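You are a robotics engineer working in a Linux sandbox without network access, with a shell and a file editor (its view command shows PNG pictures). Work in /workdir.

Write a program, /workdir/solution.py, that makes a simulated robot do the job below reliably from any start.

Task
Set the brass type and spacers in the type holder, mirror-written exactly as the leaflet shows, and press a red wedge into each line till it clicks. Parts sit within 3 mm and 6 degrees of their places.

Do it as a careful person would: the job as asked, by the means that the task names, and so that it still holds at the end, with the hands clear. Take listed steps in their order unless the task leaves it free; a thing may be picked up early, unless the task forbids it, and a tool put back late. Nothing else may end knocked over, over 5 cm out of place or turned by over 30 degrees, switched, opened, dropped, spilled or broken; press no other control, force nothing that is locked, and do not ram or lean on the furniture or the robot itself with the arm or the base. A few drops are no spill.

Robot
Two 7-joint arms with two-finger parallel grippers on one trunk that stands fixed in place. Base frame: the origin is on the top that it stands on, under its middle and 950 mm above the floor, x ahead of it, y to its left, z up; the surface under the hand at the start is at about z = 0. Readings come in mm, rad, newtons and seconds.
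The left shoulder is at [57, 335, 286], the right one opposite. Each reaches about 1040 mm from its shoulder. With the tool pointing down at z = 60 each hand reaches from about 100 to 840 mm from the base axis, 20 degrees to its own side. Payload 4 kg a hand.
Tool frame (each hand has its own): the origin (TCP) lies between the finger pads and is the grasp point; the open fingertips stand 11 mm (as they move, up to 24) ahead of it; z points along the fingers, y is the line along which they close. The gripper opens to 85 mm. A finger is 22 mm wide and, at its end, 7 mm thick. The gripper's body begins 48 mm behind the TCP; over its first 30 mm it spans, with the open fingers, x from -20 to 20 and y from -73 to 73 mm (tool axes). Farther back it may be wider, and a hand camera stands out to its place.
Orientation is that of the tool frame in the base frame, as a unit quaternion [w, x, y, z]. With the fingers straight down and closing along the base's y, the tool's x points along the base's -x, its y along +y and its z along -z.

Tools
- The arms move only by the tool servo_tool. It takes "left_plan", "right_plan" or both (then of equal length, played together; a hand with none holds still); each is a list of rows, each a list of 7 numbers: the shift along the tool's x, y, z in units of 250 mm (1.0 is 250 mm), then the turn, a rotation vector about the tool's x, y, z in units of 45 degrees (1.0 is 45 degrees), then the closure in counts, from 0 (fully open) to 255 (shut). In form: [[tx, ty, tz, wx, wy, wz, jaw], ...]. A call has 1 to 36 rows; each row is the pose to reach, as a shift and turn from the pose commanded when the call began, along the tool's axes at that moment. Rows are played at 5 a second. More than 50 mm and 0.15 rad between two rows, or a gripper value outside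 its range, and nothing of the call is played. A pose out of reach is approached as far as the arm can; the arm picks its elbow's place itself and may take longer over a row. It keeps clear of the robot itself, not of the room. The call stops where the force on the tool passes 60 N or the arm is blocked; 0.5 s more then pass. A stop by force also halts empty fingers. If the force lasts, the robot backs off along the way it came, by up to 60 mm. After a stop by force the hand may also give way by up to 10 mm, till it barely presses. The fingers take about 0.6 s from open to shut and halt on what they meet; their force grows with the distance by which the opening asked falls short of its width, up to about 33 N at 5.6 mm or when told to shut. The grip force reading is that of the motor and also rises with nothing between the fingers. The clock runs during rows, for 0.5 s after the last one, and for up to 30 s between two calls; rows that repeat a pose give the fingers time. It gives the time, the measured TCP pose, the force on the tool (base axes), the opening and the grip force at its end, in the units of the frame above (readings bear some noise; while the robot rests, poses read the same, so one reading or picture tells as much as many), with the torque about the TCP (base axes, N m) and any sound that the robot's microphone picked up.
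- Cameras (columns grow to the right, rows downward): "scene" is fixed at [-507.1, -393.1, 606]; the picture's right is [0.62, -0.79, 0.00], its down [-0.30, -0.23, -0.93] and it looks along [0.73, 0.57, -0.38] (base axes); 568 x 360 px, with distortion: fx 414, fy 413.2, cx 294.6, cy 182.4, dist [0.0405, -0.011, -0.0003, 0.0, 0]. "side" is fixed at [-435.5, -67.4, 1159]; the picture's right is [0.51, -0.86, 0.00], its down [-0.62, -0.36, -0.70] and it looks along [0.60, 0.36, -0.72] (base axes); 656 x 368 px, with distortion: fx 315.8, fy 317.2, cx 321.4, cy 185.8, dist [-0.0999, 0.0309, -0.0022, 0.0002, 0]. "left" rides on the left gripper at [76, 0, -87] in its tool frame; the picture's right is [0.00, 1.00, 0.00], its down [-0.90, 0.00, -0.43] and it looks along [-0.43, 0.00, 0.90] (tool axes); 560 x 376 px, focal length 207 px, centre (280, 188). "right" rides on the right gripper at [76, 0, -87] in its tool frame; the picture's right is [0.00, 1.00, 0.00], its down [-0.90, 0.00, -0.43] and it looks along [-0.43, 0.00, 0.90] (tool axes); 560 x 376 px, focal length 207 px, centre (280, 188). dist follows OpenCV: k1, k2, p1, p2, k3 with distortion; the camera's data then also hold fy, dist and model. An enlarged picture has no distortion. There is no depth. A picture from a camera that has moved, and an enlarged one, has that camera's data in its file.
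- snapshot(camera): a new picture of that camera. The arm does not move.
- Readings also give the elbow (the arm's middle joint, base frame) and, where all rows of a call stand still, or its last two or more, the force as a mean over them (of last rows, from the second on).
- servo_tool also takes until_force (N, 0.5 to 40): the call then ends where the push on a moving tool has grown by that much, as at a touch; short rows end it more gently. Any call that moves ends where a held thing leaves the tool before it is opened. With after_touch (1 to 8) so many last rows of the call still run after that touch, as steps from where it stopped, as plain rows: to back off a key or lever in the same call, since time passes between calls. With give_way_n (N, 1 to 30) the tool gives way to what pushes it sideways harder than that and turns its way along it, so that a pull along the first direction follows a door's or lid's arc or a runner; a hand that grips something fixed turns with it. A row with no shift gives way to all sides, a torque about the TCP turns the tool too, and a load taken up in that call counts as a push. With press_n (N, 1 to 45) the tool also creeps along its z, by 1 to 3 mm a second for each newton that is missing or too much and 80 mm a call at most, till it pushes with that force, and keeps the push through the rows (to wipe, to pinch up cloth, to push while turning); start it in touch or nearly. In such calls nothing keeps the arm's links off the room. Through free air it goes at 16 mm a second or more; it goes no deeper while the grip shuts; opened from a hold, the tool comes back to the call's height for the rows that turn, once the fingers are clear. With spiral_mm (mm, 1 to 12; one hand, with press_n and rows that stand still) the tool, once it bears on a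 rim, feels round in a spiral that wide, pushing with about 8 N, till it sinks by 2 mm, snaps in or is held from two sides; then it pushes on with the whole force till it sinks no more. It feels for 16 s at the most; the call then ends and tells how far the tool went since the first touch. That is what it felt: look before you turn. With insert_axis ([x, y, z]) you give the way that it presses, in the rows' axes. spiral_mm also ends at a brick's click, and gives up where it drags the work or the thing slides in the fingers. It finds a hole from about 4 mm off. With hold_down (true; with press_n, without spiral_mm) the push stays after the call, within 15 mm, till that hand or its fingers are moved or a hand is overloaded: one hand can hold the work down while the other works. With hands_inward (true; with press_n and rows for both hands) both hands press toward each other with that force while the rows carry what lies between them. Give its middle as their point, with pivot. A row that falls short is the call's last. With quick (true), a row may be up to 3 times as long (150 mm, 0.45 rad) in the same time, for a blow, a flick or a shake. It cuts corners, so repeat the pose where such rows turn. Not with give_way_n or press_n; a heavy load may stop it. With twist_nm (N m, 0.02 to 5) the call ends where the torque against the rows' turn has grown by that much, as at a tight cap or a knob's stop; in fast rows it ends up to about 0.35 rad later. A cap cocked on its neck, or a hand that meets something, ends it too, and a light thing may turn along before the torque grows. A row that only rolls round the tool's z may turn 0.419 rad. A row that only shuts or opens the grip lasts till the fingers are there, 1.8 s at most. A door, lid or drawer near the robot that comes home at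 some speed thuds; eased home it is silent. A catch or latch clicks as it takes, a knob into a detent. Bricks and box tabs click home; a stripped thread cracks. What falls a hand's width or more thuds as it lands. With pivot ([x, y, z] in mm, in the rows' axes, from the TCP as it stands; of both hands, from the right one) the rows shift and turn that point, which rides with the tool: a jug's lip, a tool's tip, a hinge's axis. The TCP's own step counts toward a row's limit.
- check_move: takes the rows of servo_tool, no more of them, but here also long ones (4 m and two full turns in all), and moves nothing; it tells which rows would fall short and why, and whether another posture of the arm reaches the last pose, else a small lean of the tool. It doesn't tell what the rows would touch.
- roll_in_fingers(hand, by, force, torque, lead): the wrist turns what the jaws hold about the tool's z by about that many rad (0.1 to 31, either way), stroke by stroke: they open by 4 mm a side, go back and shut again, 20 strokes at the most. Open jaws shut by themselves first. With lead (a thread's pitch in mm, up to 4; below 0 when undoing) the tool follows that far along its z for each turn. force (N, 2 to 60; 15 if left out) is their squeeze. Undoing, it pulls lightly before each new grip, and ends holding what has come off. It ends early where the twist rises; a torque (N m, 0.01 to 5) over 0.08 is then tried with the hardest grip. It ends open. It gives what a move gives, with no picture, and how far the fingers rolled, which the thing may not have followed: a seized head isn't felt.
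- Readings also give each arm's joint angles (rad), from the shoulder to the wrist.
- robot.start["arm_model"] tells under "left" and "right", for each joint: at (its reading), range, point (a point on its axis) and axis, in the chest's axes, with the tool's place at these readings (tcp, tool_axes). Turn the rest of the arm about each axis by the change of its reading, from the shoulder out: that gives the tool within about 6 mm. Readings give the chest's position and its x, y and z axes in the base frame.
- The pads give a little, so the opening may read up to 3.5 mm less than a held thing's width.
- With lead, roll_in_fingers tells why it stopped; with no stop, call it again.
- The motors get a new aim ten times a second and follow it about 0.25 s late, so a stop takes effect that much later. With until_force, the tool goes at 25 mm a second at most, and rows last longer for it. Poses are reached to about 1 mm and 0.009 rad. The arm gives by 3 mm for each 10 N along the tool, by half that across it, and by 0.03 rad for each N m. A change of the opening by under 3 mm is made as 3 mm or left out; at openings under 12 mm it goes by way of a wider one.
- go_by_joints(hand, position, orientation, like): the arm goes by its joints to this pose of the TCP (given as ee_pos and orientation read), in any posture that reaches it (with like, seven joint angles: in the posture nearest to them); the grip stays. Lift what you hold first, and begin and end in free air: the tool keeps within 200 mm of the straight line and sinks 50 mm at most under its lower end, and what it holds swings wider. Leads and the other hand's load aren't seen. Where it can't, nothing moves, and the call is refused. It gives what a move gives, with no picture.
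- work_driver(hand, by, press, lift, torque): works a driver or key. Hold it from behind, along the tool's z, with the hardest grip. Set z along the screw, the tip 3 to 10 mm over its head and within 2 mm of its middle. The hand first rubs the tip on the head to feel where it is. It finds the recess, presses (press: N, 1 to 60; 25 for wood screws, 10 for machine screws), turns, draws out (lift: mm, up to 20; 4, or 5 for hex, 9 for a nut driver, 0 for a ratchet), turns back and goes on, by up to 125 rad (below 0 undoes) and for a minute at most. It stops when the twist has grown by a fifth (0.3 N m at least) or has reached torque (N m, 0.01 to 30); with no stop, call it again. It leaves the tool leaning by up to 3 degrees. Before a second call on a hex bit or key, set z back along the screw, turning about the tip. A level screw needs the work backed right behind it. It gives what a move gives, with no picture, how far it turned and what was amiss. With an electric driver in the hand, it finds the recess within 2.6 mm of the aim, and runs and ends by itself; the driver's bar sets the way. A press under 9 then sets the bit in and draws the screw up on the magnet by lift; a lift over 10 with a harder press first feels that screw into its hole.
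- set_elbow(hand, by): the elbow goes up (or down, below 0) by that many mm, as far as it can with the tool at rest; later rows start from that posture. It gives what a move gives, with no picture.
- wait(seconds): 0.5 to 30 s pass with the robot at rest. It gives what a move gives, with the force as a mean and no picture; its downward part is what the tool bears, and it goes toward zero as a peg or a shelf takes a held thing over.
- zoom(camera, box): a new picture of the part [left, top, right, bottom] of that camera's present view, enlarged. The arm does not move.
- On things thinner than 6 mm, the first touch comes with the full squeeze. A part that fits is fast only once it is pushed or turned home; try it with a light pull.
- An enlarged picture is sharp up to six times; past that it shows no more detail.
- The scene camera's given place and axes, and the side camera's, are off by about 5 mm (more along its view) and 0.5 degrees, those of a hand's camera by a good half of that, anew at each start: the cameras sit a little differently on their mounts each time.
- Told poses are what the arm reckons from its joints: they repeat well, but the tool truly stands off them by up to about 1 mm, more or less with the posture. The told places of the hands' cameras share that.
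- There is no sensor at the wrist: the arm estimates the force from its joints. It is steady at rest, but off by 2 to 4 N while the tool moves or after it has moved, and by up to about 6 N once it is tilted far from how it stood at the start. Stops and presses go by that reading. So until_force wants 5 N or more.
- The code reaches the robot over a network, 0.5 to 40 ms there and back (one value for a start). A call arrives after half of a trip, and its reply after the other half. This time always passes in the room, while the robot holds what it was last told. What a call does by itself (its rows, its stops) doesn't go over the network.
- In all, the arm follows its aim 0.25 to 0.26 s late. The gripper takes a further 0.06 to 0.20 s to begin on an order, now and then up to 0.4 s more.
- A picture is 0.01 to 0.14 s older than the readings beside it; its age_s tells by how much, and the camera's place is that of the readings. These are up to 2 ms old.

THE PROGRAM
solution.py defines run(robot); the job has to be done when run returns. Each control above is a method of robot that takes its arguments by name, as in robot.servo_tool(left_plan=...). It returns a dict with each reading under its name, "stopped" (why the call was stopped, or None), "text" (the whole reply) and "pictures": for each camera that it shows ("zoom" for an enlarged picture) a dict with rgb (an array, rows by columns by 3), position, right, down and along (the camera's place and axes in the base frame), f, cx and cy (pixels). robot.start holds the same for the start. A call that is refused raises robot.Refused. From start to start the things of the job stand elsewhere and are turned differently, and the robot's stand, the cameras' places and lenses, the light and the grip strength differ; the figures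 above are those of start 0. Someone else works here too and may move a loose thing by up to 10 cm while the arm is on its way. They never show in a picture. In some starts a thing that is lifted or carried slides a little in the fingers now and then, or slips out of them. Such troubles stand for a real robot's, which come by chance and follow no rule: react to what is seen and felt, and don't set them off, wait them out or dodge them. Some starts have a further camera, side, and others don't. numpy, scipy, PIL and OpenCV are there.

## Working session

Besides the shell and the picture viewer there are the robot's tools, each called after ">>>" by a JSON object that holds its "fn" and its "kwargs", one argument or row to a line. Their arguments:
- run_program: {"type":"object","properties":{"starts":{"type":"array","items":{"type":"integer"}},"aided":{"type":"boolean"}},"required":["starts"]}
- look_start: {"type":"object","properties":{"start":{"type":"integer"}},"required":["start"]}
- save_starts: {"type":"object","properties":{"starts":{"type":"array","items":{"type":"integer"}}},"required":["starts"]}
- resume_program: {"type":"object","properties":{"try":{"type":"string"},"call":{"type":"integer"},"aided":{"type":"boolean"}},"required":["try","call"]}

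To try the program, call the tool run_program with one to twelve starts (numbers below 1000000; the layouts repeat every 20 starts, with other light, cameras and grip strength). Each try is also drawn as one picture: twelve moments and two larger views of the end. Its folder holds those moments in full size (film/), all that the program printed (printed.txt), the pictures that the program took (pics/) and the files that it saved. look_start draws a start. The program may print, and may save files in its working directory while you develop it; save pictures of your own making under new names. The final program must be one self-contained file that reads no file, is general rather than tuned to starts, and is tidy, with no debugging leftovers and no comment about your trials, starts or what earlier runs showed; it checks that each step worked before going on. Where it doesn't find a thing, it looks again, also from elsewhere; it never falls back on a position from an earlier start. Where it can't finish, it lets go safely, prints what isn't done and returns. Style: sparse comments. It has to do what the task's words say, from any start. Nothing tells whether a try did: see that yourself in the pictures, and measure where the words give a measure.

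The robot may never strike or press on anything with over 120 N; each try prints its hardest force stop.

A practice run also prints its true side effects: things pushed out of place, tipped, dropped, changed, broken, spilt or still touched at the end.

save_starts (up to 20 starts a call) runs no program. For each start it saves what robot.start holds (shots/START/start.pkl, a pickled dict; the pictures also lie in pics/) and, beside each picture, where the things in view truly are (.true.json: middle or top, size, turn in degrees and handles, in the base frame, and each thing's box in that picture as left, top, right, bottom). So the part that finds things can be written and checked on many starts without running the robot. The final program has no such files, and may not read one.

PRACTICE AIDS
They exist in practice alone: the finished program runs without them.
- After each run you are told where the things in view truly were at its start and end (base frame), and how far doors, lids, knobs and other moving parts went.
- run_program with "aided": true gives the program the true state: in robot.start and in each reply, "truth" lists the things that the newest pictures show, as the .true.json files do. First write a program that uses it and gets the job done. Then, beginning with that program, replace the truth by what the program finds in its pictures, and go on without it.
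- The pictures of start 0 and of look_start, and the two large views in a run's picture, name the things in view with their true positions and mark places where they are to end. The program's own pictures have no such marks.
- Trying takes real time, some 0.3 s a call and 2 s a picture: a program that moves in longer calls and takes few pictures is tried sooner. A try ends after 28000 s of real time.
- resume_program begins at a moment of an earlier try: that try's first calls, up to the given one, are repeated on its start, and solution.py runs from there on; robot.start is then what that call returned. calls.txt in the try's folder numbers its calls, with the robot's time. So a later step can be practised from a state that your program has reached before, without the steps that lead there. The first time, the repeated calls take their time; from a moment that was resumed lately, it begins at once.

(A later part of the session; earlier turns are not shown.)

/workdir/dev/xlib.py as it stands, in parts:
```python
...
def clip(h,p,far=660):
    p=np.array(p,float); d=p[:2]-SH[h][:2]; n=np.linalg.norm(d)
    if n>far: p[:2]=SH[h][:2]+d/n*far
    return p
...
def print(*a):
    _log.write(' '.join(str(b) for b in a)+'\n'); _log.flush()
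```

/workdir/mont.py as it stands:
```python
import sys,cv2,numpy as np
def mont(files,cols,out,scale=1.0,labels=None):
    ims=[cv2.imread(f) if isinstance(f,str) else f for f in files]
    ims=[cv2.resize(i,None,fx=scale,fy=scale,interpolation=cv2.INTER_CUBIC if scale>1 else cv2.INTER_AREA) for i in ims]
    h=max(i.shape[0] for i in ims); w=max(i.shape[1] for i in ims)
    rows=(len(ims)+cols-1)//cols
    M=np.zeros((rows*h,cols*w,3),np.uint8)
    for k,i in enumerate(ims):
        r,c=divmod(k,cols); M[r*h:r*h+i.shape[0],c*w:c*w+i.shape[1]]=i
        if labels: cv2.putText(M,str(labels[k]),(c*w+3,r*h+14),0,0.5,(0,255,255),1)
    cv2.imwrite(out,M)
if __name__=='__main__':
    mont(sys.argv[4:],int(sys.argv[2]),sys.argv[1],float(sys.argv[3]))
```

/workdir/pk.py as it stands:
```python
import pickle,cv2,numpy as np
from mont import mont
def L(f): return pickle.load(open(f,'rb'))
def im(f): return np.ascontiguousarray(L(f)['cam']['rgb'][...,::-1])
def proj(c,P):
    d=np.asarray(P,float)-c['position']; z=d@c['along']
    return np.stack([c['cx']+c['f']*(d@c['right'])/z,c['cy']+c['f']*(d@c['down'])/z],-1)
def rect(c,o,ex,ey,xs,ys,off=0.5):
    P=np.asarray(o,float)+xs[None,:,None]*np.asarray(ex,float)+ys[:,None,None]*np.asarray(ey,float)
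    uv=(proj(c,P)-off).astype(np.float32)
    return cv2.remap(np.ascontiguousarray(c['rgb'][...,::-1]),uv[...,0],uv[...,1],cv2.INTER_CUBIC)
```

View /workdir/v/a.png

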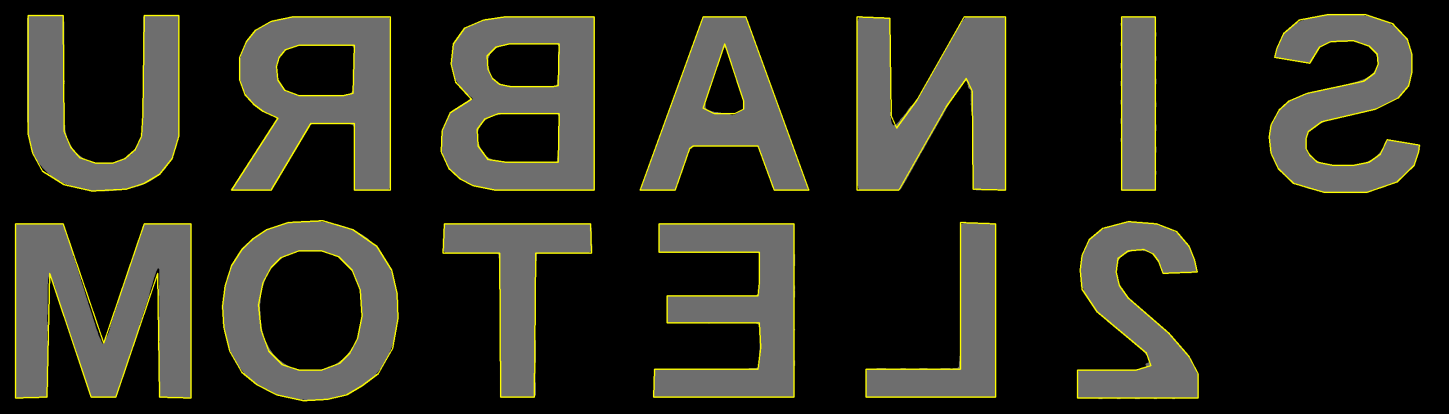

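```bash
cd /workdir; cat > dev/p0.py <<'E'
"""Sets two lines of brass type in the type holder and locks each with a red wedge."""
import cv2
import numpy as np
from scipy.spatial import ConvexHull
from scipy.spatial.transform import Rotation

# The leaflet's lines, from the holder's plain end toward its red strip.
LINES = (("U", "R", "B", "A", "N", "I", "S", "M", "O", "wedge"),
         ("wide", "T", "O", "M", "O", "thin", "2", "wide", "wedge"))
SPARES = ("E", "L")

# Width in mm, and the mirrored outline in tenths of a mm with the black on its left.
LETTERS = {
    "U": (16.25, "-67,77 -67,-27 -63,-44 -53,-61 -35,-72 -12,-78 12,-78 35,-72 53,-61 63,-44 67,-27 67,77 36,77 "
                 "35,-26 28,-41 20,-49 8,-53 -8,-53 -20,-49 -28,-41 -35,-26 -36,77"),
    "R": (17.2, "-16,77 -35,73 -49,65 -57,55 -63,41 -63,21 -58,8 -46,-5 -29,-13 -70,-77 -35,-77 0,-18 39,-18 39,-77 "
                "71,-77 71,77 / 39,52 39,7 -10,7 -23,12 -30,23 -30,38 -22,48 -10,52"),
    "B": (16.6, "-11,77 -30,74 -47,67 -57,53 -59,35 -55,19 -41,4 -60,-8 -67,-24 -68,-43 -61,-58 -45,-71 -20,-77 "
                "68,-77 68,77 / 36,-9 36,-52 -10,-52 -26,-50 -35,-38 -36,-23 -29,-14 -17,-9 / "
                "36,53 36,15 -6,15 -20,20 -26,30 -27,42 -19,50 -7,53"),
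    "A": (17.8, "-19,77 -75,-77 -44,-77 -30,-38 30,-38 44,-77 75,-77 19,77 / 0,53 21,-12 -21,-12"),
    "N": (15.05, "-66,77 -66,-77 -29,-77 37,36 37,-77 66,-77 66,77 29,77 -37,-36 -37,77"),
    "I": (8.8, "-16,77 -16,-77 16,-77 16,77"),
    "S": (15.5, "-16,79 -41,74 -55,62 -63,41 -32,36 -23,50 -13,55 7,56 21,51 29,41 26,27 16,20 -34,9 -50,2 -59,-6 "
                "-66,-19 -68,-30 -66,-44 -60,-58 -46,-71 -19,-79 19,-79 46,-70 61,-55 66,-37 37,-32 31,-45 21,-52 "
                "7,-55 -11,-55 -25,-52 -35,-42 -34,-26 -21,-16 27,-5 47,5 56,16 59,28 59,44 55,57 42,71 18,79"),
    "M": (19.2, "-78,77 -78,-77 -50,-77 -50,44 -11,-77 11,-77 50,44 50,-77 78,-77 78,77 36,77 0,-34 -36,77"),
    "O": (18.45, "-15,79 -39,72 -60,56 -73,35 -78,10 -78,-10 -73,-35 -60,-56 -39,-72 -15,-79 15,-79 39,-72 60,-56 "
                 "73,-35 78,-10 78,10 73,35 60,56 39,72 15,79 / 10,53 25,48 36,37 43,22 46,0 43,-22 36,-37 25,-48 "
                 "10,-53 -10,-53 -25,-48 -36,-37 -43,-22 -46,0 -43,22 -36,37 -25,48 -10,53"),
    "T": (14.2, "-65,77 -65,52 -16,52 -16,-77 16,-77 16,52 65,52 65,77"),
    "2": (13.0, "-9,79 -32,73 -44,63 -50,49 -52,36 -50,19 -37,-1 7,-38 16,-53 -54,-53 -54,-78 53,-78 53,-56 45,-41 "
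                "27,-20 -9,11 -17,22 -20,34 -18,46 -9,53 5,54 16,47 22,33 52,34 45,57 34,70 16,77"),
    "E": (13.6, "-58,77 -58,52 31,52 31,13 -51,13 -51,-11 31,-11 31,-52 -62,-52 -62,-77 62,-77 62,77"),
    "L": (12.5, "26,77 26,-52 -58,-52 -58,-77 58,-77 58,77"),
}
BODY, RELIEF = 21.0, 1.9

EX, EY, EZ = np.eye(3)


def unit(v):
    v = np.asarray(v, float)
    return v / (np.linalg.norm(v, axis=-1, keepdims=True) + 1e-12)


def spin(vector):
    return Rotation.from_rotvec(vector).as_matrix()


def about(axis, degrees):
    return spin(unit(axis) * np.radians(degrees))


def turn_of(R):
    return Rotation.from_matrix(R).as_rotvec()


def angle_of(R):
    return np.degrees(np.linalg.norm(turn_of(R)))


def wrap(degrees):
    return (degrees + 180) % 360 - 180


def bearing(v):
    return np.degrees(np.arctan2(v[1], v[0]))


def grid(xs, ys, z=0.0):
    x, y = np.meshgrid(xs, ys)
    return np.dstack([x, y, np.full(x.shape, float(z))])


class Pose:
    def __init__(self, p=(0, 0, 0), R=np.eye(3)):
        self.p, self.R = np.array(p, float), np.array(R, float)

    def __call__(self, points):
        return np.asarray(points, float) @ self.R.T + self.p

    def __mul__(self, other):
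        return Pose(self(other.p), self.R @ other.R)

    def inv(self):
        return Pose(-self.R.T @ self.p, self.R.T)

    def moved(self, shift, turn=(0, 0, 0)):
        return Pose(self.p + shift, spin(turn) @ self.R)

    @property
    def yaw(self):
        return bearing(self.R[:, 1]) - 90


def strokes(segments, spacing, inset=0.0):
    """Points along (start, end) segments, their directions and the length that each stands for."""
    points, along, lengths = [], [], []
    for a, b in np.asarray(segments, float):
        length = np.linalg.norm(b - a) - 2 * inset
        n = max(1, round(length / spacing))
        points.append(a + (inset + (np.arange(n)[:, None] + 0.5) / n * length) * unit(b - a))
        along += [unit(b - a)] * n
        lengths += [length / n] * n
    return np.vstack(points), np.array(along), np.array(lengths)


def loop(corners):
    return list(zip(corners, np.roll(corners, -1, 0)))


def rectangle(x0, x1, y0, y1, z):
    return np.array([(x0, y0, z), (x1, y0, z), (x1, y1, z), (x0, y1, z)], float)
E
cat > dev/p1.py <<'E'


# ---------------------------------------------------------------- seeing

class View:
    """A hand camera's picture; mount is the camera's true pose in its told frame."""

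    def __init__(self, picture, mount, balance=1.0):
        axes = np.stack([picture[k] for k in ("right", "down", "along")], 1)
        self.told = Pose(picture["position"], Rotation.from_matrix(axes).as_matrix())
        self.pose = self.told * mount
        self.f, self.centre = picture["f"], np.array([picture["cx"], picture["cy"]]) - 0.5
        self.rgb = cv2.GaussianBlur((picture["rgb"] * balance).astype(np.float32), (0, 0), 0.7)
        r, g, b = np.moveaxis(self.rgb, -1, 0)
        chroma = [cv2.GaussianBlur(c, (0, 0), 0.7) for c in (1.8 * (r - g), 1.2 * (g - b))]
        self.tone = np.dstack([0.35 * r + 0.5 * g + 0.15 * b + 20] + chroma)
        self.size = np.array(self.rgb.shape[1::-1])
        self.screens = []

    def pixels(self, points):
        q = (points - self.pose.p) @ self.pose.R
        return self.centre + self.f * q[..., :2] / np.maximum(q[..., 2:], 1.0)

    def pixel_size(self, point):
        return float((point - self.pose.p) @ self.pose.R[:, 2]) / self.f

    def sees(self, points, screens=()):
        uv = self.pixels(points)
        seen = np.all((uv > 2) & (uv < self.size - 3), -1)
        for pose, half in (*self.screens, *screens):
            eye = (self.pose.p - pose.p) @ pose.R
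            rays = (points - self.pose.p) @ pose.R + 1e-9
            a, b = (-half - eye) / rays, (half - eye) / rays
            enter, leave = np.minimum(a, b).max(-1), np.maximum(a, b).min(-1)
            seen &= (enter > leave) | (enter > 0.995)
        return seen

    def sample(self, image, points):
        uv = self.pixels(points).astype(np.float32)
        return cv2.remap(image, uv[..., 0], uv[..., 1], cv2.INTER_LINEAR, borderMode=cv2.BORDER_REPLICATE)

    def find_edges(self, points, along, dark, reach):
        """For each model point: its search direction, the offset (mm) of the edge seen, its strength."""
        normal = unit(np.cross(along, points - self.pose.p))
        pixel = self.pixel_size(points.mean(0))
        step = max(pixel / 2, reach / 10)
        gap = max(1, round(pixel / step))
        count = int(reach / step) + gap + 2
        offsets = np.arange(-count, count + 1) * step
        band = points[:, None] + offsets[:, None] * normal[:, None]
        profile = sum(self.sample(self.tone, band + k * along[:, None]) for k in (-0.4, 0, 0.4))
        change = (profile[:, 2 * gap:] - profile[:, :-2 * gap]) / profile[..., :1].mean(1, keepdims=True)
        offsets = offsets[gap:-gap]
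        side = np.sign(np.sum(normal * dark, 1))[:, None]
        darkening = -side * (change[..., 0] + 0.3 * change[..., 2])
        strength = np.where(side == 0, np.linalg.norm(change, axis=2), np.maximum(darkening, 0))
        inner = strength[:, 1:-1]
        peaks = (inner >= strength[:, :-2]) & (inner > strength[:, 2:])
        merit = peaks * inner / (inner + 0.15) * np.exp(-(offsets[1:-1] / reach) ** 2)
        k, i = merit.argmax(1) + 1, np.arange(len(points))
        a, b, c = strength[i, k - 1], strength[i, k], strength[i, k + 1]
        offset = offsets[k] + step * np.clip(0.5 * (a - c) / np.minimum(a - 2 * b + c, -1e-6), -0.5, 0.5)
        return normal, offset, b * peaks[i, k - 1]


class Shape:
    """A kind of piece about its body's middle: x along the line, y the letter's up, z its face."""

    def __init__(self, name, colour, width, height, glyph="", foot=None):
        self.name, self.colour = name, colour
        self.half = x, y, z = np.array([width, BODY, height]) / 2
        rings = [rectangle(-x, x, -y, y, z), rectangle(-x, x, -y, y, -z)]
        if foot:
            rings[1:] = rectangle(-x, x, -y, y, foot[2] - z), rectangle(-foot[0], foot[0], -foot[1], foot[1], -z)
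        self.corners = np.vstack(rings)
        edges = loop(rings[0]) + loop(rings[-1]) + [e for a, b in zip(rings, rings[1:]) for e in zip(a, b)]
        self.edges = strokes(edges, 1.5, 0.4)
        planes = ConvexHull(self.corners).equations
        self.normals = planes[:, :3]
        self.borders = np.abs(self.edges[0] @ planes[:, :3].T + planes[:, 3]) < 1e-6
        self.glyph = None
        if glyph:
            loops = [np.array([(*map(int, v.split(",")), 10 * z) for v in part.split()]) / 10
                     for part in glyph.split("/")]
            self.glyph = strokes([e for corners in loops for e in loop(corners)], 1.5)
            self.ink = cv2.fillPoly(np.zeros((300, 300), np.uint8),
                                    [np.int32(c[:, :2] * 10 + 150.5) for c in loops], 1)
            self.face = grid(np.arange(0.4 - x, x - 0.3, 0.5), np.arange(-9, 9.1, 0.5), z).reshape(-1, 3)
            self.corners = np.vstack([self.corners, loops[0] + RELIEF * EZ])

    def behind_ink(self, points, eye):
        """Whether the raised letter lies between points on the face and the eye."""
        rays = eye - points
        rise = self.half[2] + RELIEF - points[:, 2:]
        spots = points + np.array([0, 0.33, 0.67, 1])[:, None, None] * rays * rise / np.maximum(rays[:, 2:], 5)
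        col, row = np.moveaxis(np.clip(spots[..., :2] * 10 + 150.5, 0, 299).astype(int), -1, 0)
        return self.ink[row, col].any(0)

    def outline(self, eye):
        """The edges that show from the eye: points, directions, lengths, dark sides."""
        points, along, lengths = self.edges
        facing = unit(eye - points) @ self.normals.T > 0.04
        show = (facing & self.borders).any(1)
        if self.glyph is None or unit(eye)[2] < 0.35:
            return points[show], along[show], lengths[show], 0 * along[show]
        show &= (points[:, 2] < self.half[2] - 0.1) | ~self.behind_ink(points, eye)
        marks, ways, spans = self.glyph
        dark = np.cross(EZ, ways)
        raised = np.sum(dark * (eye - marks), 1) > 0
        clear = raised | ~self.behind_ink(marks - 0.5 * dark, eye)
        marks = marks + raised[:, None] * RELIEF * EZ
        return (np.vstack([points[show], marks[clear]]), np.vstack([along[show], ways[clear]]),
                np.r_[lengths[show], spans[clear]], np.vstack([0 * along[show], dark[clear]]))


SHAPES = {name: Shape(name, "brass", width, 21.5, glyph) for name, (width, glyph) in LETTERS.items()}
SHAPES.update(wide=Shape("wide", "grey", 26.9, 20), thin=Shape("thin", "grey", 7.7, 20),
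              wedge=Shape("wedge", "red", 13.8, 21.3, foot=(3.8, 9.8, 7)))


def ridges(view, points):
    """Edges seen on a level grid of points, as thin lines that hold twice their direction."""
    tone = view.sample(view.tone, points)
    dx, dy = (cv2.Sobel(tone, cv2.CV_32F, k, 1 - k) / (8 * tone[..., :1]) for k in (1, 0))
    field = np.dstack([(dx * dx - dy * dy).sum(2), 2 * (dx * dy).sum(2)])
    energy = cv2.GaussianBlur((dx * dx + dy * dy).sum(2), (0, 0), 1.6)
    seen = cv2.erode(view.sees(points).astype(np.float32), np.ones((5, 5)))
    return np.dstack([field / (1.8 * energy + 0.012 ** 2)[..., None] * seen[..., None], seen])


class Slices:
    """Where the views agree on edges, plane by plane, in a box of the workspace."""

    STEP = 0.7

    def __init__(self, views, low, high, level=22.0):
        self.views, self.level = views, level
        self.low, self.high = np.array(low[:2], float), np.array(high[:2], float)
        self.origin = self.low - 40
        points = grid(*(np.arange(a, b + 40, self.STEP) for a, b in zip(self.origin, self.high)), level)
        self.maps = [ridges(view, points) for view in views]

    def each(self, points):
        for view, edges in zip(self.views, self.maps):
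            eye = view.pose.p
            flat = eye[:2] + (points[..., :2] - eye[:2]) * (eye[2] - self.level) / (eye[2] - points[..., 2:])
            uv = ((flat - self.origin) / self.STEP).astype(np.float32)
            yield cv2.remap(edges, uv[..., 0], uv[..., 1], cv2.INTER_LINEAR)

    def agreement(self, points):
        total = sum(self.each(points))
        return total[..., :2] / np.maximum(total[..., 2:], 0.6 * len(self.views))
E
cat > t_sl.py <<'E'
import sys,pickle,time
for f in('p0','p1'): exec(open(f'dev/{f}.py').read())
from pk import L,mont
np.set_printoptions(precision=1,suppress=True,linewidth=200)
d=sys.argv[1]
mp,mR,hp,hR=pickle.load(open('mounts.pkl','rb'))[d]; M=Pose(mp,mR)
views=[View(L(f'{d}/s{k}.pkl')['cam'],M) for k in range(5)]
lo=hp+[-150,-400,0]; hi=hp+[150,-80,0]
t=time.time(); S=Slices(views,lo,hi); print(time.time()-t)
T=[]
for z in (9,12,21,30.5):
    V=S.agreement(grid(np.arange(lo[0],hi[0],.7),np.arange(lo[1],hi[1],.7),z))
    T.append(np.dstack([np.clip(np.linalg.norm(V,axis=2)*255,0,255)]*3).astype(np.uint8))
print(time.time()-t)
mont(T,2,'v/a.png',1.3,[9,12,21,30.5])
E
python t_sl.py runs/005_start4
```

```text
0.2202281951904297
0.3399233818054199
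```

View /workdir/v/a.png

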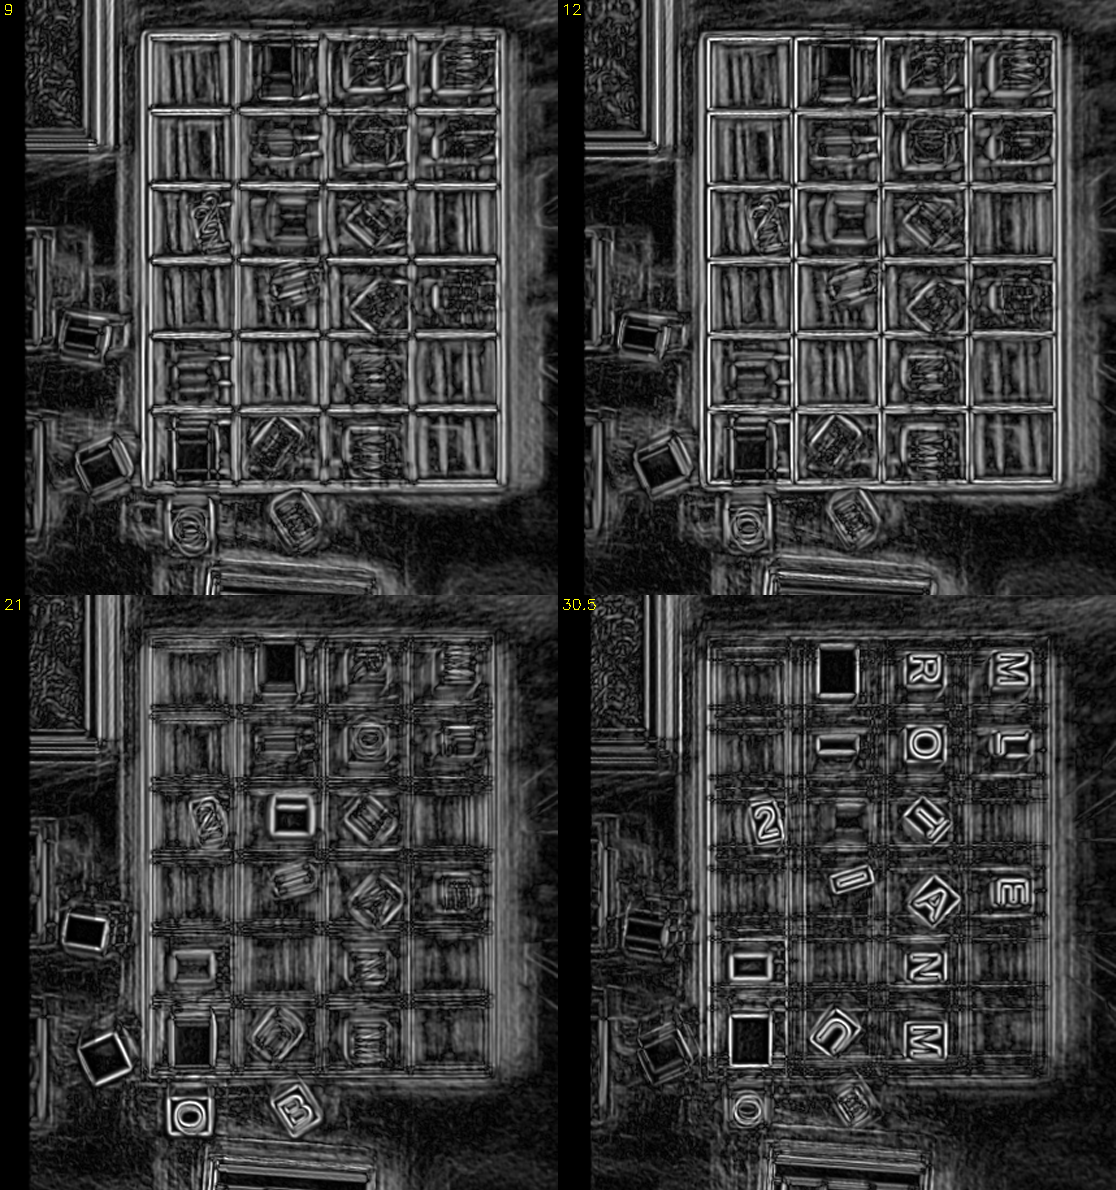

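```bash
cd /workdir; python - <<'E'
s=open('dev/p1.py').read()
i=s.index('def ridges')
s=s[:i]+'''class Piece:
    def __init__(self, shape, pose):
        self.shape, self.pose = shape, pose
        self.score = self.match = 0.0

    @property
    def name(self):
        return self.shape.name

    @property
    def corners(self):
        return self.pose(self.shape.corners)

    @property
    def box(self):
        return self.pose, self.shape.half

    @property
    def upright(self):
        return self.pose.R[2, 2] > 0.996

    @property
    def lean(self):
        return np.degrees(np.arccos(min(1.0, np.abs(self.pose.R[2]).max())))

    def evidence(self, view, reach, screens):
        points, along, lengths, dark = self.shape.outline(self.pose.inv()(view.pose.p))
        points = self.pose(points)
        normal, offset, strength = view.find_edges(points, along @ self.pose.R.T, dark @ self.pose.R.T, reach)
        return points, normal, offset, strength / (strength + 0.07), lengths * view.sees(points, screens)

    def fit(self, views, reaches=(1.8, 1.2, 0.8, 0.6), screens=(), tilt=0.1, sink=5.0):
        """Draws the pose onto the edges seen; tilt (rad) and sink (mm) say how free it is."""
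        start = self.pose
        stiffness = np.array([10, 10, sink, tilt, tilt, 0.3]) ** -2.0
        for reach in reaches:
            A = np.diag(stiffness)
            b = -stiffness * np.r_[self.pose.p - start.p, turn_of(self.pose.R @ start.R.T)]
            for view in views:
                points, normal, offset, clarity, lengths = self.evidence(view, reach, screens)
                weight = lengths * clarity ** 2 / (1 + (2.5 * offset / reach) ** 2) / reach ** 2
                J = np.c_[normal, np.cross(points - self.pose.p, normal)]
                A, b = A + J.T @ (J * weight[:, None]), b + J.T @ (weight * offset)
            step = np.linalg.solve(A, b)
            self.pose = self.pose.moved(step[:3], step[3:])
        return self.judge(views, screens)

    def judge(self, views, screens=()):
        """Sets match (the share of the outline that is seen) and score (to compare guesses by)."""
        found = total = ink = 0.0
        for view in views:
            slack = 0.15 + 0.5 * view.pixel_size(self.pose.p)
            _, _, offset, clarity, lengths = self.evidence(view, 2 * slack, screens)
            found += lengths @ (clarity * np.exp(-0.5 * (offset / slack) ** 2))
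            total += lengths.sum()
            ink += self.ink_score(view, screens)
        self.match = found / max(total, 40.0)
        self.score = (found - 0.3 * total + ink) / max(len(views), 1)
        return self

    def ink_score(self, view, screens):
        shape, eye = self.shape, self.pose.inv()(view.pose.p)
        if shape.glyph is None:
            return 0.0
        slant = unit(eye - shape.half[2] * EZ)[2]
        points = self.pose(shape.face)
        seen = view.sees(points, screens)
        if slant < 0.15 or seen.mean() < 0.5:
            return 0.0
        black = shape.behind_ink(shape.face, eye)[seen]
        gold = view.sample(view.rgb, points[None, seen])[0] @ [1, 0, -0.8]
        black, gold = black - black.mean(), gold - gold.mean()
        likeness = -(black @ gold) / (np.linalg.norm(black) * np.linalg.norm(gold) + 1e-6)
        return 200 * slant * (likeness - 0.6)


def colour_at(views, points):
    samples = [view.sample(view.rgb, points[None])[0][view.sees(points)] for view in views]
    r, g, b = np.vstack(samples + [np.zeros((1, 3))]).mean(0) + 3
    if r > 2.3 * g:
        return "red"
    return "brass" if r > 1.45 * b else "grey"


def ridges(view, points):
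    """Edges seen on a level grid of points, as thin lines that hold twice their direction."""
    tone = view.sample(view.tone, points)
    dx, dy = (cv2.Sobel(tone, cv2.CV_32F, k, 1 - k) / (8 * tone[..., :1]) for k in (1, 0))
    field = np.dstack([(dx * dx - dy * dy).sum(2), 2 * (dx * dy).sum(2)])
    energy = cv2.GaussianBlur((dx * dx + dy * dy).sum(2), (0, 0), 1.3)
    seen = cv2.erode(view.sees(points).astype(np.float32), np.ones((5, 5)))
    return np.dstack([field / (1.6 * energy + 0.02 ** 2)[..., None] * seen[..., None], seen])


class Slices:
    """Where the views agree on edges, plane by plane, over a patch of the table."""

    STEP, LEVEL = 0.7, 22.0

    def __init__(self, views, centre, half):
        self.centre, self.half = np.array(centre[:2], float), np.array(half, float)
        self.origin = self.centre - self.half - 30
        points = grid(*(a + np.arange(0, 2 * h + 60, self.STEP) for a, h in zip(self.origin, self.half)), self.LEVEL)
        self.views = [view for view in views if view.sees(points[::20, ::20]).any()]
        self.maps = [ridges(view, points) for view in self.views]

    def agreement(self, points):
        total = np.zeros(points.shape, np.float32)
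        x, y, z = np.moveaxis(points, -1, 0).astype(np.float32)
        for view, edges in zip(self.views, self.maps):
            (ex, ey), ez = ((view.pose.p[:2] - self.origin) / self.STEP).tolist(), float(view.pose.p[2])
            scale = (ez - self.LEVEL) / self.STEP / (ez - z)
            total += cv2.remap(edges, ex + (x - float(view.pose.p[0])) * scale,
                               ey + (y - float(view.pose.p[1])) * scale, cv2.INTER_LINEAR)
        return total[..., :2] / np.maximum(total[..., 2:], min(3, len(self.views)))

    def faces(self, heights, centre=None, half=None, slope=np.eye(3)):
        """Rectangles with one side as long as a body, best first: (score, pose, width)."""
        centre, half = (self.centre, self.half) if centre is None else (centre, half)
        nx, ny = (np.array(half) / self.STEP).astype(int)
        plane = grid(np.arange(-nx, nx + 1) * self.STEP, np.arange(-ny, ny + 1) * self.STEP)
        end, spans, found = round(BODY / 2 / self.STEP), np.arange(5, 21), []
        for z in heights:
            frame = Pose([*centre[:2], z], slope)
            field = cv2.GaussianBlur(self.agreement(frame(plane)), (0, 0), 0.6)
            for angle in range(0, 180, 6):
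                R = about(EZ, angle)
                mid = (np.abs(R[:2, :2].T) @ [nx, ny]).astype(int) + 22
                across = field @ np.float32([np.cos(np.radians(2 * angle)), np.sin(np.radians(2 * angle))])
                across = cv2.warpAffine(across, np.c_[R[:2, :2].T, mid - R[:2, :2].T @ [nx, ny]], tuple(2 * mid))
                stubs = cv2.blur(across, (9, 1))
                rows, cols = np.nonzero(np.maximum(stubs[:-2 * end], stubs[2 * end:]) < -0.17)
                if not len(rows):
                    continue
                rows, cols = rows[:, None] + end, np.clip(cols[:, None], 21, 2 * mid[0] - 22)
                flanks, run = cv2.blur(across, (1, 2 * end - 3)), np.cumsum(across, 1)
                sides = np.stack([flanks[rows, cols + k] for k in (-spans, spans)] + [
                    (run[rows + k, cols - spans] - run[rows + k, cols + spans - 1]) / (2 * spans - 1) for k in (-end, end)])
                score = 0.6 * sides.mean(0) + 0.4 * sides.min(0)
                best, span = score.max(1), spans[score.argmax(1)]
                for i in np.flatnonzero(best > 0.24):
                    at = R @ [cols[i, 0] - mid[0], rows[i, 0] - mid[1], 0] * self.STEP
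                    found.append((best[i], frame, at, R, 2 * span[i] * self.STEP))
        kept, spots = [], np.zeros((0, 3))
        for score, frame, at, R, width in sorted(found, key=lambda f: -f[0]):
            if not (np.linalg.norm(spots - frame(at), axis=1) < 6).any():
                kept.append((score, frame * Pose(at, R), width))
                spots = np.vstack([spots, frame(at)])
        return kept
'''
open('dev/p1.py','w').write(s)
E
cat > t_sl.py <<'E'
import sys,pickle,time
for f in('p0','p1'): exec(open(f'dev/{f}.py').read())
from pk import L,mont
np.set_printoptions(precision=1,suppress=True,linewidth=200)
d=sys.argv[1]
mp,mR,hp,hR=pickle.load(open('mounts.pkl','rb'))[d]; M=Pose(mp,mR)
views=[View(L(f'{d}/t{k}_{j}.pkl')['cam'],M) for k in range(5) for j in range(4)]
c=hp+[0,-240,0]
t=time.time(); S=Slices(views,c,(150,160)); print(time.time()-t)
F=S.faces(np.arange(7.5,37,1.5)); print(time.time()-t,len(F))
T=[]
for z in (12,21,30.5):
    V=S.agreement(grid(c[0]+np.arange(-150,150,.5),c[1]+np.arange(-160,160,.5),z))
    T.append(np.dstack([np.clip(np.linalg.norm(V,axis=2)*255,0,255)]*3).astype(np.uint8))
T.append(np.maximum(T[1],T[2])//2)
for sc,P,w in F[:70]:
    q=((P(rectangle(-w/2,w/2,-10.5,10.5,0))-c)[:,:2]+[150,160])*2
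    cv2.polylines(T[3],[q.astype(np.int32)],True,(0,255,0) if sc>0.4 else (0,128,255),1); cv2.putText(T[3],'%.2f %d'%(sc,P.p[2]),tuple(q.mean(0).astype(int)-[20,0]),0,0.35,(255,255,0))
mont(T,2,'v/a.png',1.1,[12,21,30.5,''])
E
python t_sl.py runs/005_start4
```

```text
0.8131370544433594
6.193916320800781 301
```

View /workdir/v/a.png

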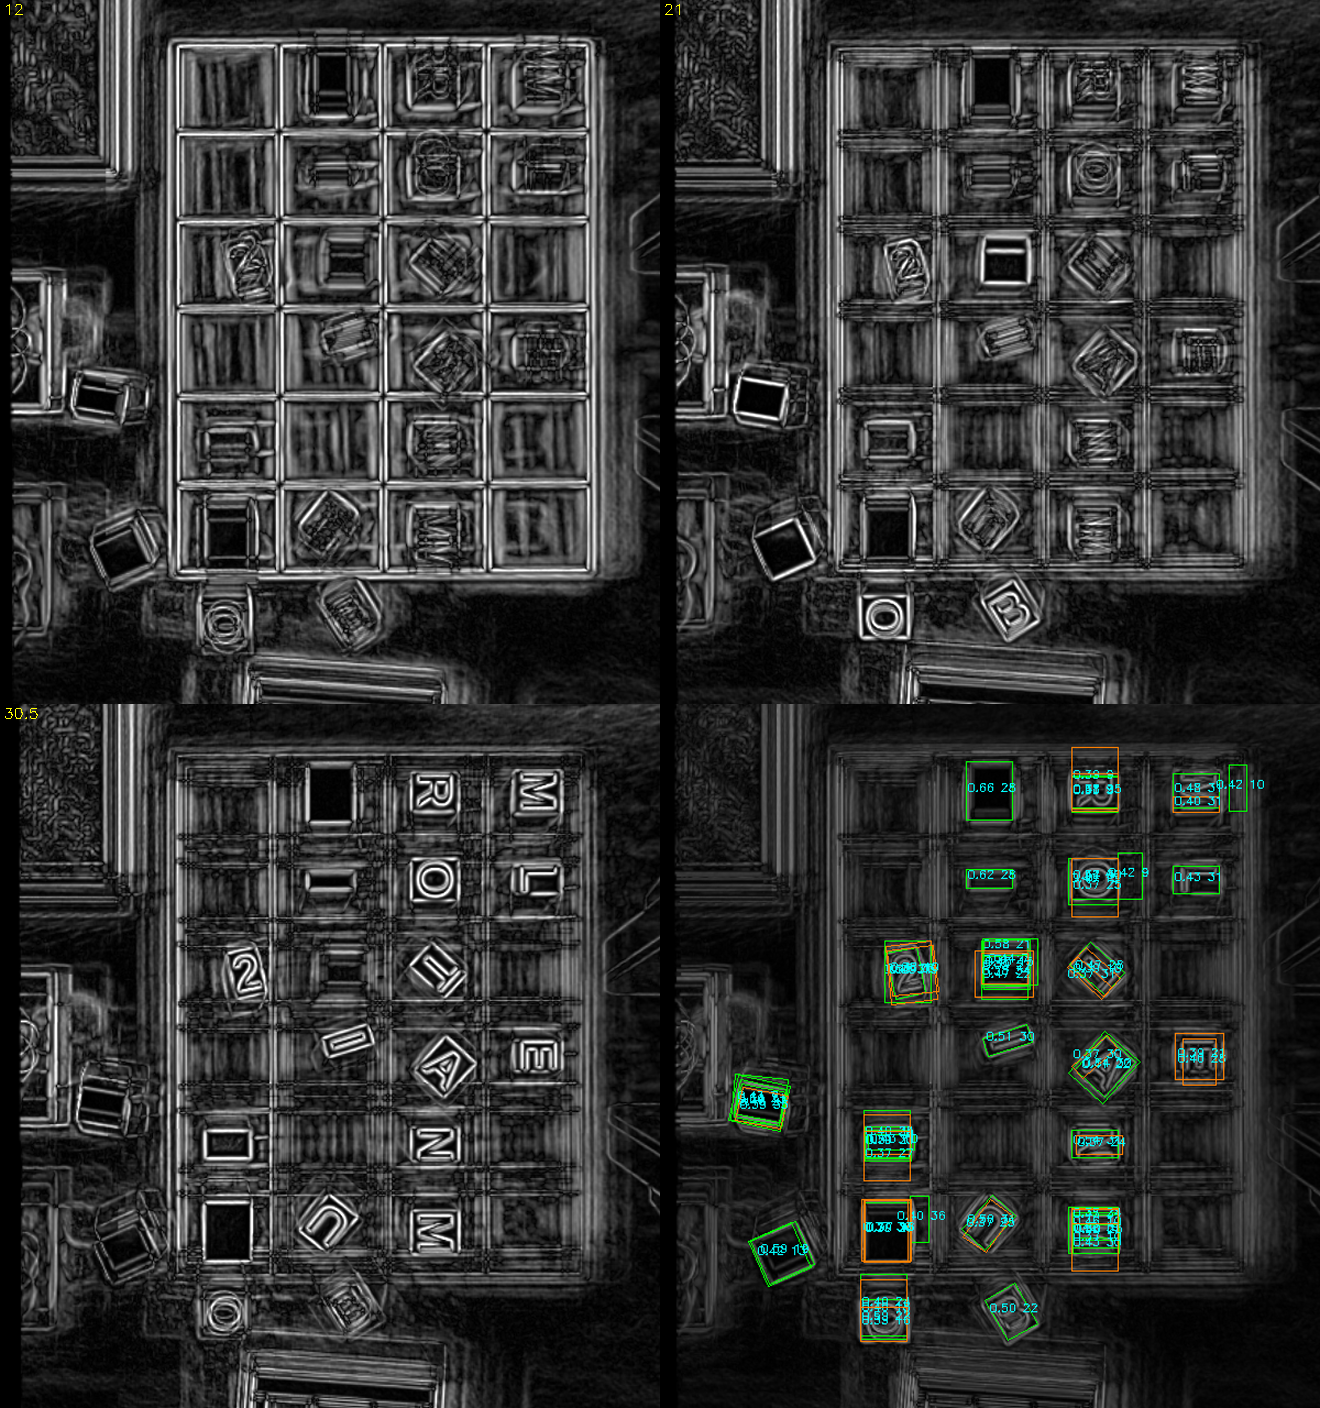

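```bash
cd /workdir; cat > dev/p2.py <<'E'


QUARTER_TURNS = np.round(Rotation.create_group("O").as_matrix())
LEANS = [about(about(EZ, way) @ EX, 22) for way in range(0, 360, 45)]
PATCH = grid(np.arange(-15, 16) * 0.7, np.arange(-15, 16) * 0.7)


def letter_patterns():
    keys, golds, faces = [], [], []
    for name in LETTERS:
        shape = SHAPES[name]
        ink = cv2.GaussianBlur(shape.ink.astype(np.float32), (0, 0), 5)
        for angle in range(0, 360, 10):
            spots = (PATCH @ about(EZ, angle)).reshape(-1, 3)
            face = (np.abs(spots[:, 0]) < shape.half[0] - 0.3) & (np.abs(spots[:, 1]) < 9.8)
            col, row = np.clip(spots[:, :2] * 10 + 150.5, 0, 299).astype(int).T
            keys.append((shape, angle))
            golds.append(unit(face * (ink[row, col][face].mean() - ink[row, col])))
            faces.append(face)
    return keys, np.float32(golds).T, np.float32(faces).T


PATTERNS = letter_patterns()


def read_letters(views, frame):
    """The likeliest letters whose raised faces lie in the frame's plane, near its origin."""
    keys, golds, faces = PATTERNS
    steps = np.arange(-21, 22) * 0.7
    points = frame(grid(steps, steps))
    patches = [view.sample(view.rgb, points) @ np.float32([1, 0, -0.8])
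               for view in views if view.sees(points[6::30, 6::30]).all()]
    if not patches:
        return []
    patch = np.mean([p / (p.std() + 5) for p in patches], 0)
    windows = np.lib.stride_tricks.sliding_window_view(patch, PATCH.shape[:2]).reshape(169, -1)
    spread = np.sqrt(np.maximum(windows ** 2 @ faces - (windows @ faces) ** 2 / faces.sum(0), 1))
    likeness = windows @ golds / spread
    guesses, best = [], likeness.max(0)
    for k in np.argsort(-best)[:12]:
        (shape, angle), at = keys[k], likeness[:, k].argmax()
        if best[k] > max(0.62, best.max() - 0.08) and all(g.shape is not shape for g in guesses):
            middle = [0.7 * (at % 13 - 6), 0.7 * (at // 13 - 6), -RELIEF - shape.half[2]]
            guesses.append(Piece(shape, frame * Pose(middle, about(EZ, angle))))
    return guesses[:2]


def postures(colour):
    """Each way in which a piece of this colour can stand square to a frame, and its half sizes."""
    for shape in SHAPES.values():
        seen = set()
        for R in QUARTER_TURNS if shape.colour == colour else ():
            key = R.tobytes() if shape.glyph else frozenset(map(tuple, np.round(shape.corners @ R.T, 2)))
            if key not in seen:
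                seen.add(key)
                yield shape, R, np.abs(R) @ shape.half


POSTURES = {colour: list(postures(colour)) for colour in ("brass", "grey", "red")}


def blocks_under(views, frame, width):
    """Pieces that could have this blank rectangle as their top."""
    colour = colour_at(views, frame(grid([-2, 0, 2], [-6, -3, 0, 3, 6]).reshape(-1, 3)))
    guesses = []
    for floor in (0, 9):
        misfit = lambda half: 2 * np.abs(half - [width / 2, BODY / 2, (frame.p[2] - floor) / 2]) @ [1, 1, 0.7]
        ranked = sorted((p for p in POSTURES[colour] if colour != "brass" or p[1][2, 2] < 1), key=lambda p: misfit(p[2]))
        for shape, R, half in ranked[:12 if colour == "red" else 1]:
            if misfit(half) < (9 if colour == "red" else 5) or floor == 9 and not guesses:
                guesses.append(Piece(shape, frame * Pose(-half[2] * EZ, R)))
    return guesses


def identify(piece, views, screens=(), names=SHAPES):
    """The best of the pieces and postures that fill about the same box."""
    R = piece.pose.R @ max(QUARTER_TURNS, key=lambda Q: (piece.pose.R @ Q)[2, 2])
    own = np.abs(R.T @ piece.pose.R) @ piece.shape.half
    top = Pose(piece.pose.p + R[:, 2] * own[2], R)
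    rivals = [Piece(shape, top * Pose(-half[2] * EZ, Q)).judge(views, screens)
              for shape, Q, half in POSTURES[piece.shape.colour]
              if shape.name in names and (np.abs(half - own) < [0.8, 0.8, 1.1]).all()
              and not (piece.upright and piece.shape.glyph and Q[2, 2] < 1)]
    rivals.sort(key=lambda rival: -rival.score)
    return max([piece] + [r.fit(views, (1.0, 0.6, 0.5), screens) for r in rivals[:5]], key=lambda r: r.score)


def overlap(a, b):
    """How deep two boxes reach into each other; below zero, about the gap between them."""
    (A, ha), (B, hb) = a, b
    axes = np.vstack([A.R.T, B.R.T, np.cross(A.R.T[:, None], B.R.T[None]).reshape(9, 3)])
    axes = unit(axes[np.linalg.norm(axes, axis=1) > 0.05])
    return (np.abs(axes @ A.R) @ ha + np.abs(axes @ B.R) @ hb - np.abs(axes @ (A.p - B.p))).min()


def best_guess(views, faces, screens):
    guesses = []
    for _, frame, width in faces:
        if not guesses or len(faces) > 1:
            guesses += read_letters(views, frame * Pose(0.5 * RELIEF * EZ))
        guesses += blocks_under(views, frame, width)
    guesses = [g.fit(views, (2.0, 1.2, 0.8), screens) for g in guesses]
    return max((g for g in guesses if g.corners[:, 2].min() > -2.5), key=lambda g: g.score, default=None)


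def find_pieces(views, centre, half, screens=(), top=37):
    """All pieces that the views show on a patch of the table, best first."""
    slices = Slices(views, centre, half)
    found, tried = [], []
    for face in slices.faces(np.arange(7.5, top, 1.5)):
        spot = face[1].p
        if any(p.match > GOOD and np.linalg.norm(p.pose.p[:2] - spot[:2]) < 11 for p in found):
            continue
        near = [view for view in views if view.sees(spot)]
        piece = best_guess(near, [face], screens)
        if piece and piece.match > 0.36:
            found.append(identify(piece, near, screens))
    kept = []
    for piece in sorted(found, key=lambda p: -p.score):
        if all(overlap(piece.box, other.box) < 2 for other in kept):
            kept.append(piece)
    return kept
GOOD=0.6
E
cat > t_find.py <<'E'
import sys,pickle,time,glob,os
os.environ['OPENBLAS_NUM_THREADS']='1'
for f in('p0','p1','p2'): exec(open(f'dev/{f}.py').read())
from pk import L,mont
cv2.setNumThreads(1)
np.set_printoptions(precision=1,suppress=True,linewidth=200)
def one(d):
    mp,mR,hp,hR=pickle.load(open('mounts.pkl','rb'))[d]; M=Pose(mp,mR)
    c0=L(f'{d}/cal0.pkl'); v=View(c0['cam'],M); g=v.sample(v.rgb,Pose(hp,hR)(grid(np.arange(-70,70,2),np.arange(-8,8),25))).mean((0,1)); bal=g.mean()/g
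    pics=[L(f) for f in sorted(glob.glob(f'{d}/t?_?.pkl'))]
    views=[View(p['cam'],M,bal) for p in pics]
    tr={(t['name'],tuple(t['centre'])):t for p in pics for t in p['truth'] if 'holder' not in t['name']}
    t=time.time(); P=find_pieces(views,hp+[0,-240,0],(150,160)); o=[f'{d} {time.time()-t:.1f}s bal {bal*100}']
    for p in P:
        m=[t for t in tr.values() if np.linalg.norm(np.array(t['centre'][:2])-p.pose.p[:2])<6]
        s=f'{p.name:5s} sc {p.score:4.0f} m {p.match:.2f} at {p.pose.p} up {p.pose.R[2]} lean {p.lean:.0f} low {p.corners[:,2].min():.1f} yaw {p.pose.yaw:.0f}'
        if m:
            t=m[0]; del tr[(t['name'],tuple(t['centre']))]; n=t['name'].split()[-1].upper() if 'letter' in t['name'] else t['name'].split()[0]
            ok=n==p.name and abs(np.degrees(np.arccos(p.pose.R[2,2] if p.shape.glyph else abs(p.pose.R[2,2])))-t['tilt'])<6 and (t['tilt']>45 or abs(wrap((p.pose.yaw-t['yaw'])*(2 if n in('O','I','N','wide','thin') else 1)))<8)
            if ok and p.match>0.6 and not V: continue
            s+=f" | {'ok' if ok else 'BAD'} {n} {t['centre']} yaw {t['yaw']} tilt {t['tilt']}"
        elif p.match>0.6 and p.lean<4 and not V: o[0]+=' '+p.name; continue
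        o.append('   '+s)
    o+=[f"   MISSED {t['name']} {t['centre']} tilt {t['tilt']}" for t in tr.values()]
    return '\n'.join(o)
V=len(sys.argv)>1
if __name__=='__main__':
    from multiprocessing import Pool
    for r in Pool(2).imap(one,sys.argv[1:] or sorted(glob.glob('runs/005*'))): print(r)
E
python t_find.py runs/005_start4
```

```text
runs/005_start4 15.2s bal [ 98.2 100.6 101.3]
   O     sc  162 m 0.73 at [253.6 -24.9  11.7] up [ 0. -0.  1.] lean 1 low 0.8 yaw 90 | ok O [253.0, -25.0, 12.0] yaw 90.0 tilt 0
   M     sc  159 m 0.70 at [349.4 -64.8  20.1] up [-0.  0.  1.] lean 1 low 9.3 yaw -90 | ok M [349.0, -65.0, 21.0] yaw -90.0 tilt 0
   A     sc  154 m 0.70 at [ 353.6 -140.    19.9] up [ 0. -0.  1.] lean 0 low 9.1 yaw -138 | ok A [353.0, -140.0, 21.0] yaw -137.0 tilt 0
   B     sc  151 m 0.70 at [310.7 -27.7  11.5] up [ 0. -0.  1.] lean 1 low 0.5 yaw -212 | ok B [310.0, -28.0, 12.0] yaw 148.0 tilt 0
   2     sc  148 m 0.72 at [ 263.3 -182.9   20.1] up [0. 0. 1.] lean 1 low 9.1 yaw -194
   U     sc  143 m 0.70 at [300.7 -68.9  20.5] up [0. 0. 1.] lean 0 low 9.7 yaw 40 | ok U [300.0, -69.0, 21.0] yaw 39.0 tilt 0
   O     sc  143 m 0.71 at [ 348.9 -225.2   19.6] up [ 0. -0.  1.] lean 1 low 8.6 yaw -90 | ok O [349.0, -225.0, 21.0] yaw -90.0 tilt 0
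   N     sc  141 m 0.68 at [ 349.2 -104.9   20.1] up [-0.  0.  1.] lean 0 low 9.2 yaw -90 | ok N [349.0, -105.0, 21.0] yaw -90.0 tilt 0
   T     sc  136 m 0.71 at [ 350.5 -184.1   19.8] up [-0. -0.  1.] lean 0 low 8.9 yaw -47 | ok T [350.0, -184.0, 21.0] yaw -47.0 tilt 0
   M     sc  135 m 0.63 at [ 395.9 -265.2   19.6] up [ 0. -0.  1.] lean 0 low 8.8 yaw -90 | ok M [396.0, -265.0, 21.0] yaw -90.0 tilt 0
   R     sc  134 m 0.69 at [ 348.9 -265.3   19.8] up [ 0. -0.  1.] lean 1 low 8.8 yaw -90 | ok R [349.0, -265.0, 21.0] yaw -90.0 tilt 0
   E     sc  130 m 0.66 at [ 396.2 -145.    19.5] up [0. 0. 1.] lean 0 low 8.8 yaw -90
   I     sc  125 m 0.74 at [ 309.6 -151.9   20.3] up [-0. -0.  1.] lean 0 low 9.5 yaw -107 | ok I [309.0, -152.0, 21.0] yaw -107.0 tilt 0
   L     sc  118 m 0.61 at [ 395.9 -225.2   19.7] up [ 0. -0.  1.] lean 0 low 8.8 yaw -90
   wide  sc   60 m 0.63 at [255.2 -64.6  19.2] up [ 0.  0. -1.] lean 1 low 9.0 yaw -90
   S     sc   58 m 0.71 at [ 197.2 -123.6   11.3] up [ 0. -0. -1.] lean 0 low -1.4 yaw -80 | BAD S [196.0, -124.0, 11.0] yaw 100.0 tilt 90
   A     sc   54 m 0.72 at [207.5 -55.2  10.8] up [-1.  0.  0.] lean 0 low 1.9 yaw -204 | BAD O [206.0, -55.0, 9.0] yaw 156.0 tilt 90
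   wedge sc   47 m 0.65 at [ 308.4 -187.1   15.1] up [-1.  0. -0.] lean 1 low 7.9 yaw -269
   wide  sc   46 m 0.59 at [ 301.8 -265.1   18.5] up [-0. -0. -1.] lean 1 low 8.3 yaw -90 | ok wide [302.0, -265.0, 19.0] yaw -90.0 tilt 0
   thin  sc   33 m 0.60 at [ 301.8 -224.9   18.4] up [ 0. -0. -1.] lean 1 low 8.2 yaw -90 | ok thin [302.0, -225.0, 19.0] yaw -90.0 tilt 0
   wedge sc   26 m 0.54 at [ 254.9 -105.3   19.8] up [ 0.1 -0.   1. ] lean 4 low 8.8 yaw -89
   I     sc   16 m 0.42 at [271.6 -66.4  16.3] up [-0.1  0.  -1. ] lean 5 low 3.4 yaw -2
   I     sc   14 m 0.40 at [ 313.5 -136.4    9.3] up [-1.  -0.1 -0.1] lean 5 low 3.6 yaw 0
   I     sc    8 m 0.37 at [ 379.8 -219.3   25.5] up [ 0.  0. -1.] lean 2 low 12.6 yaw -179
```

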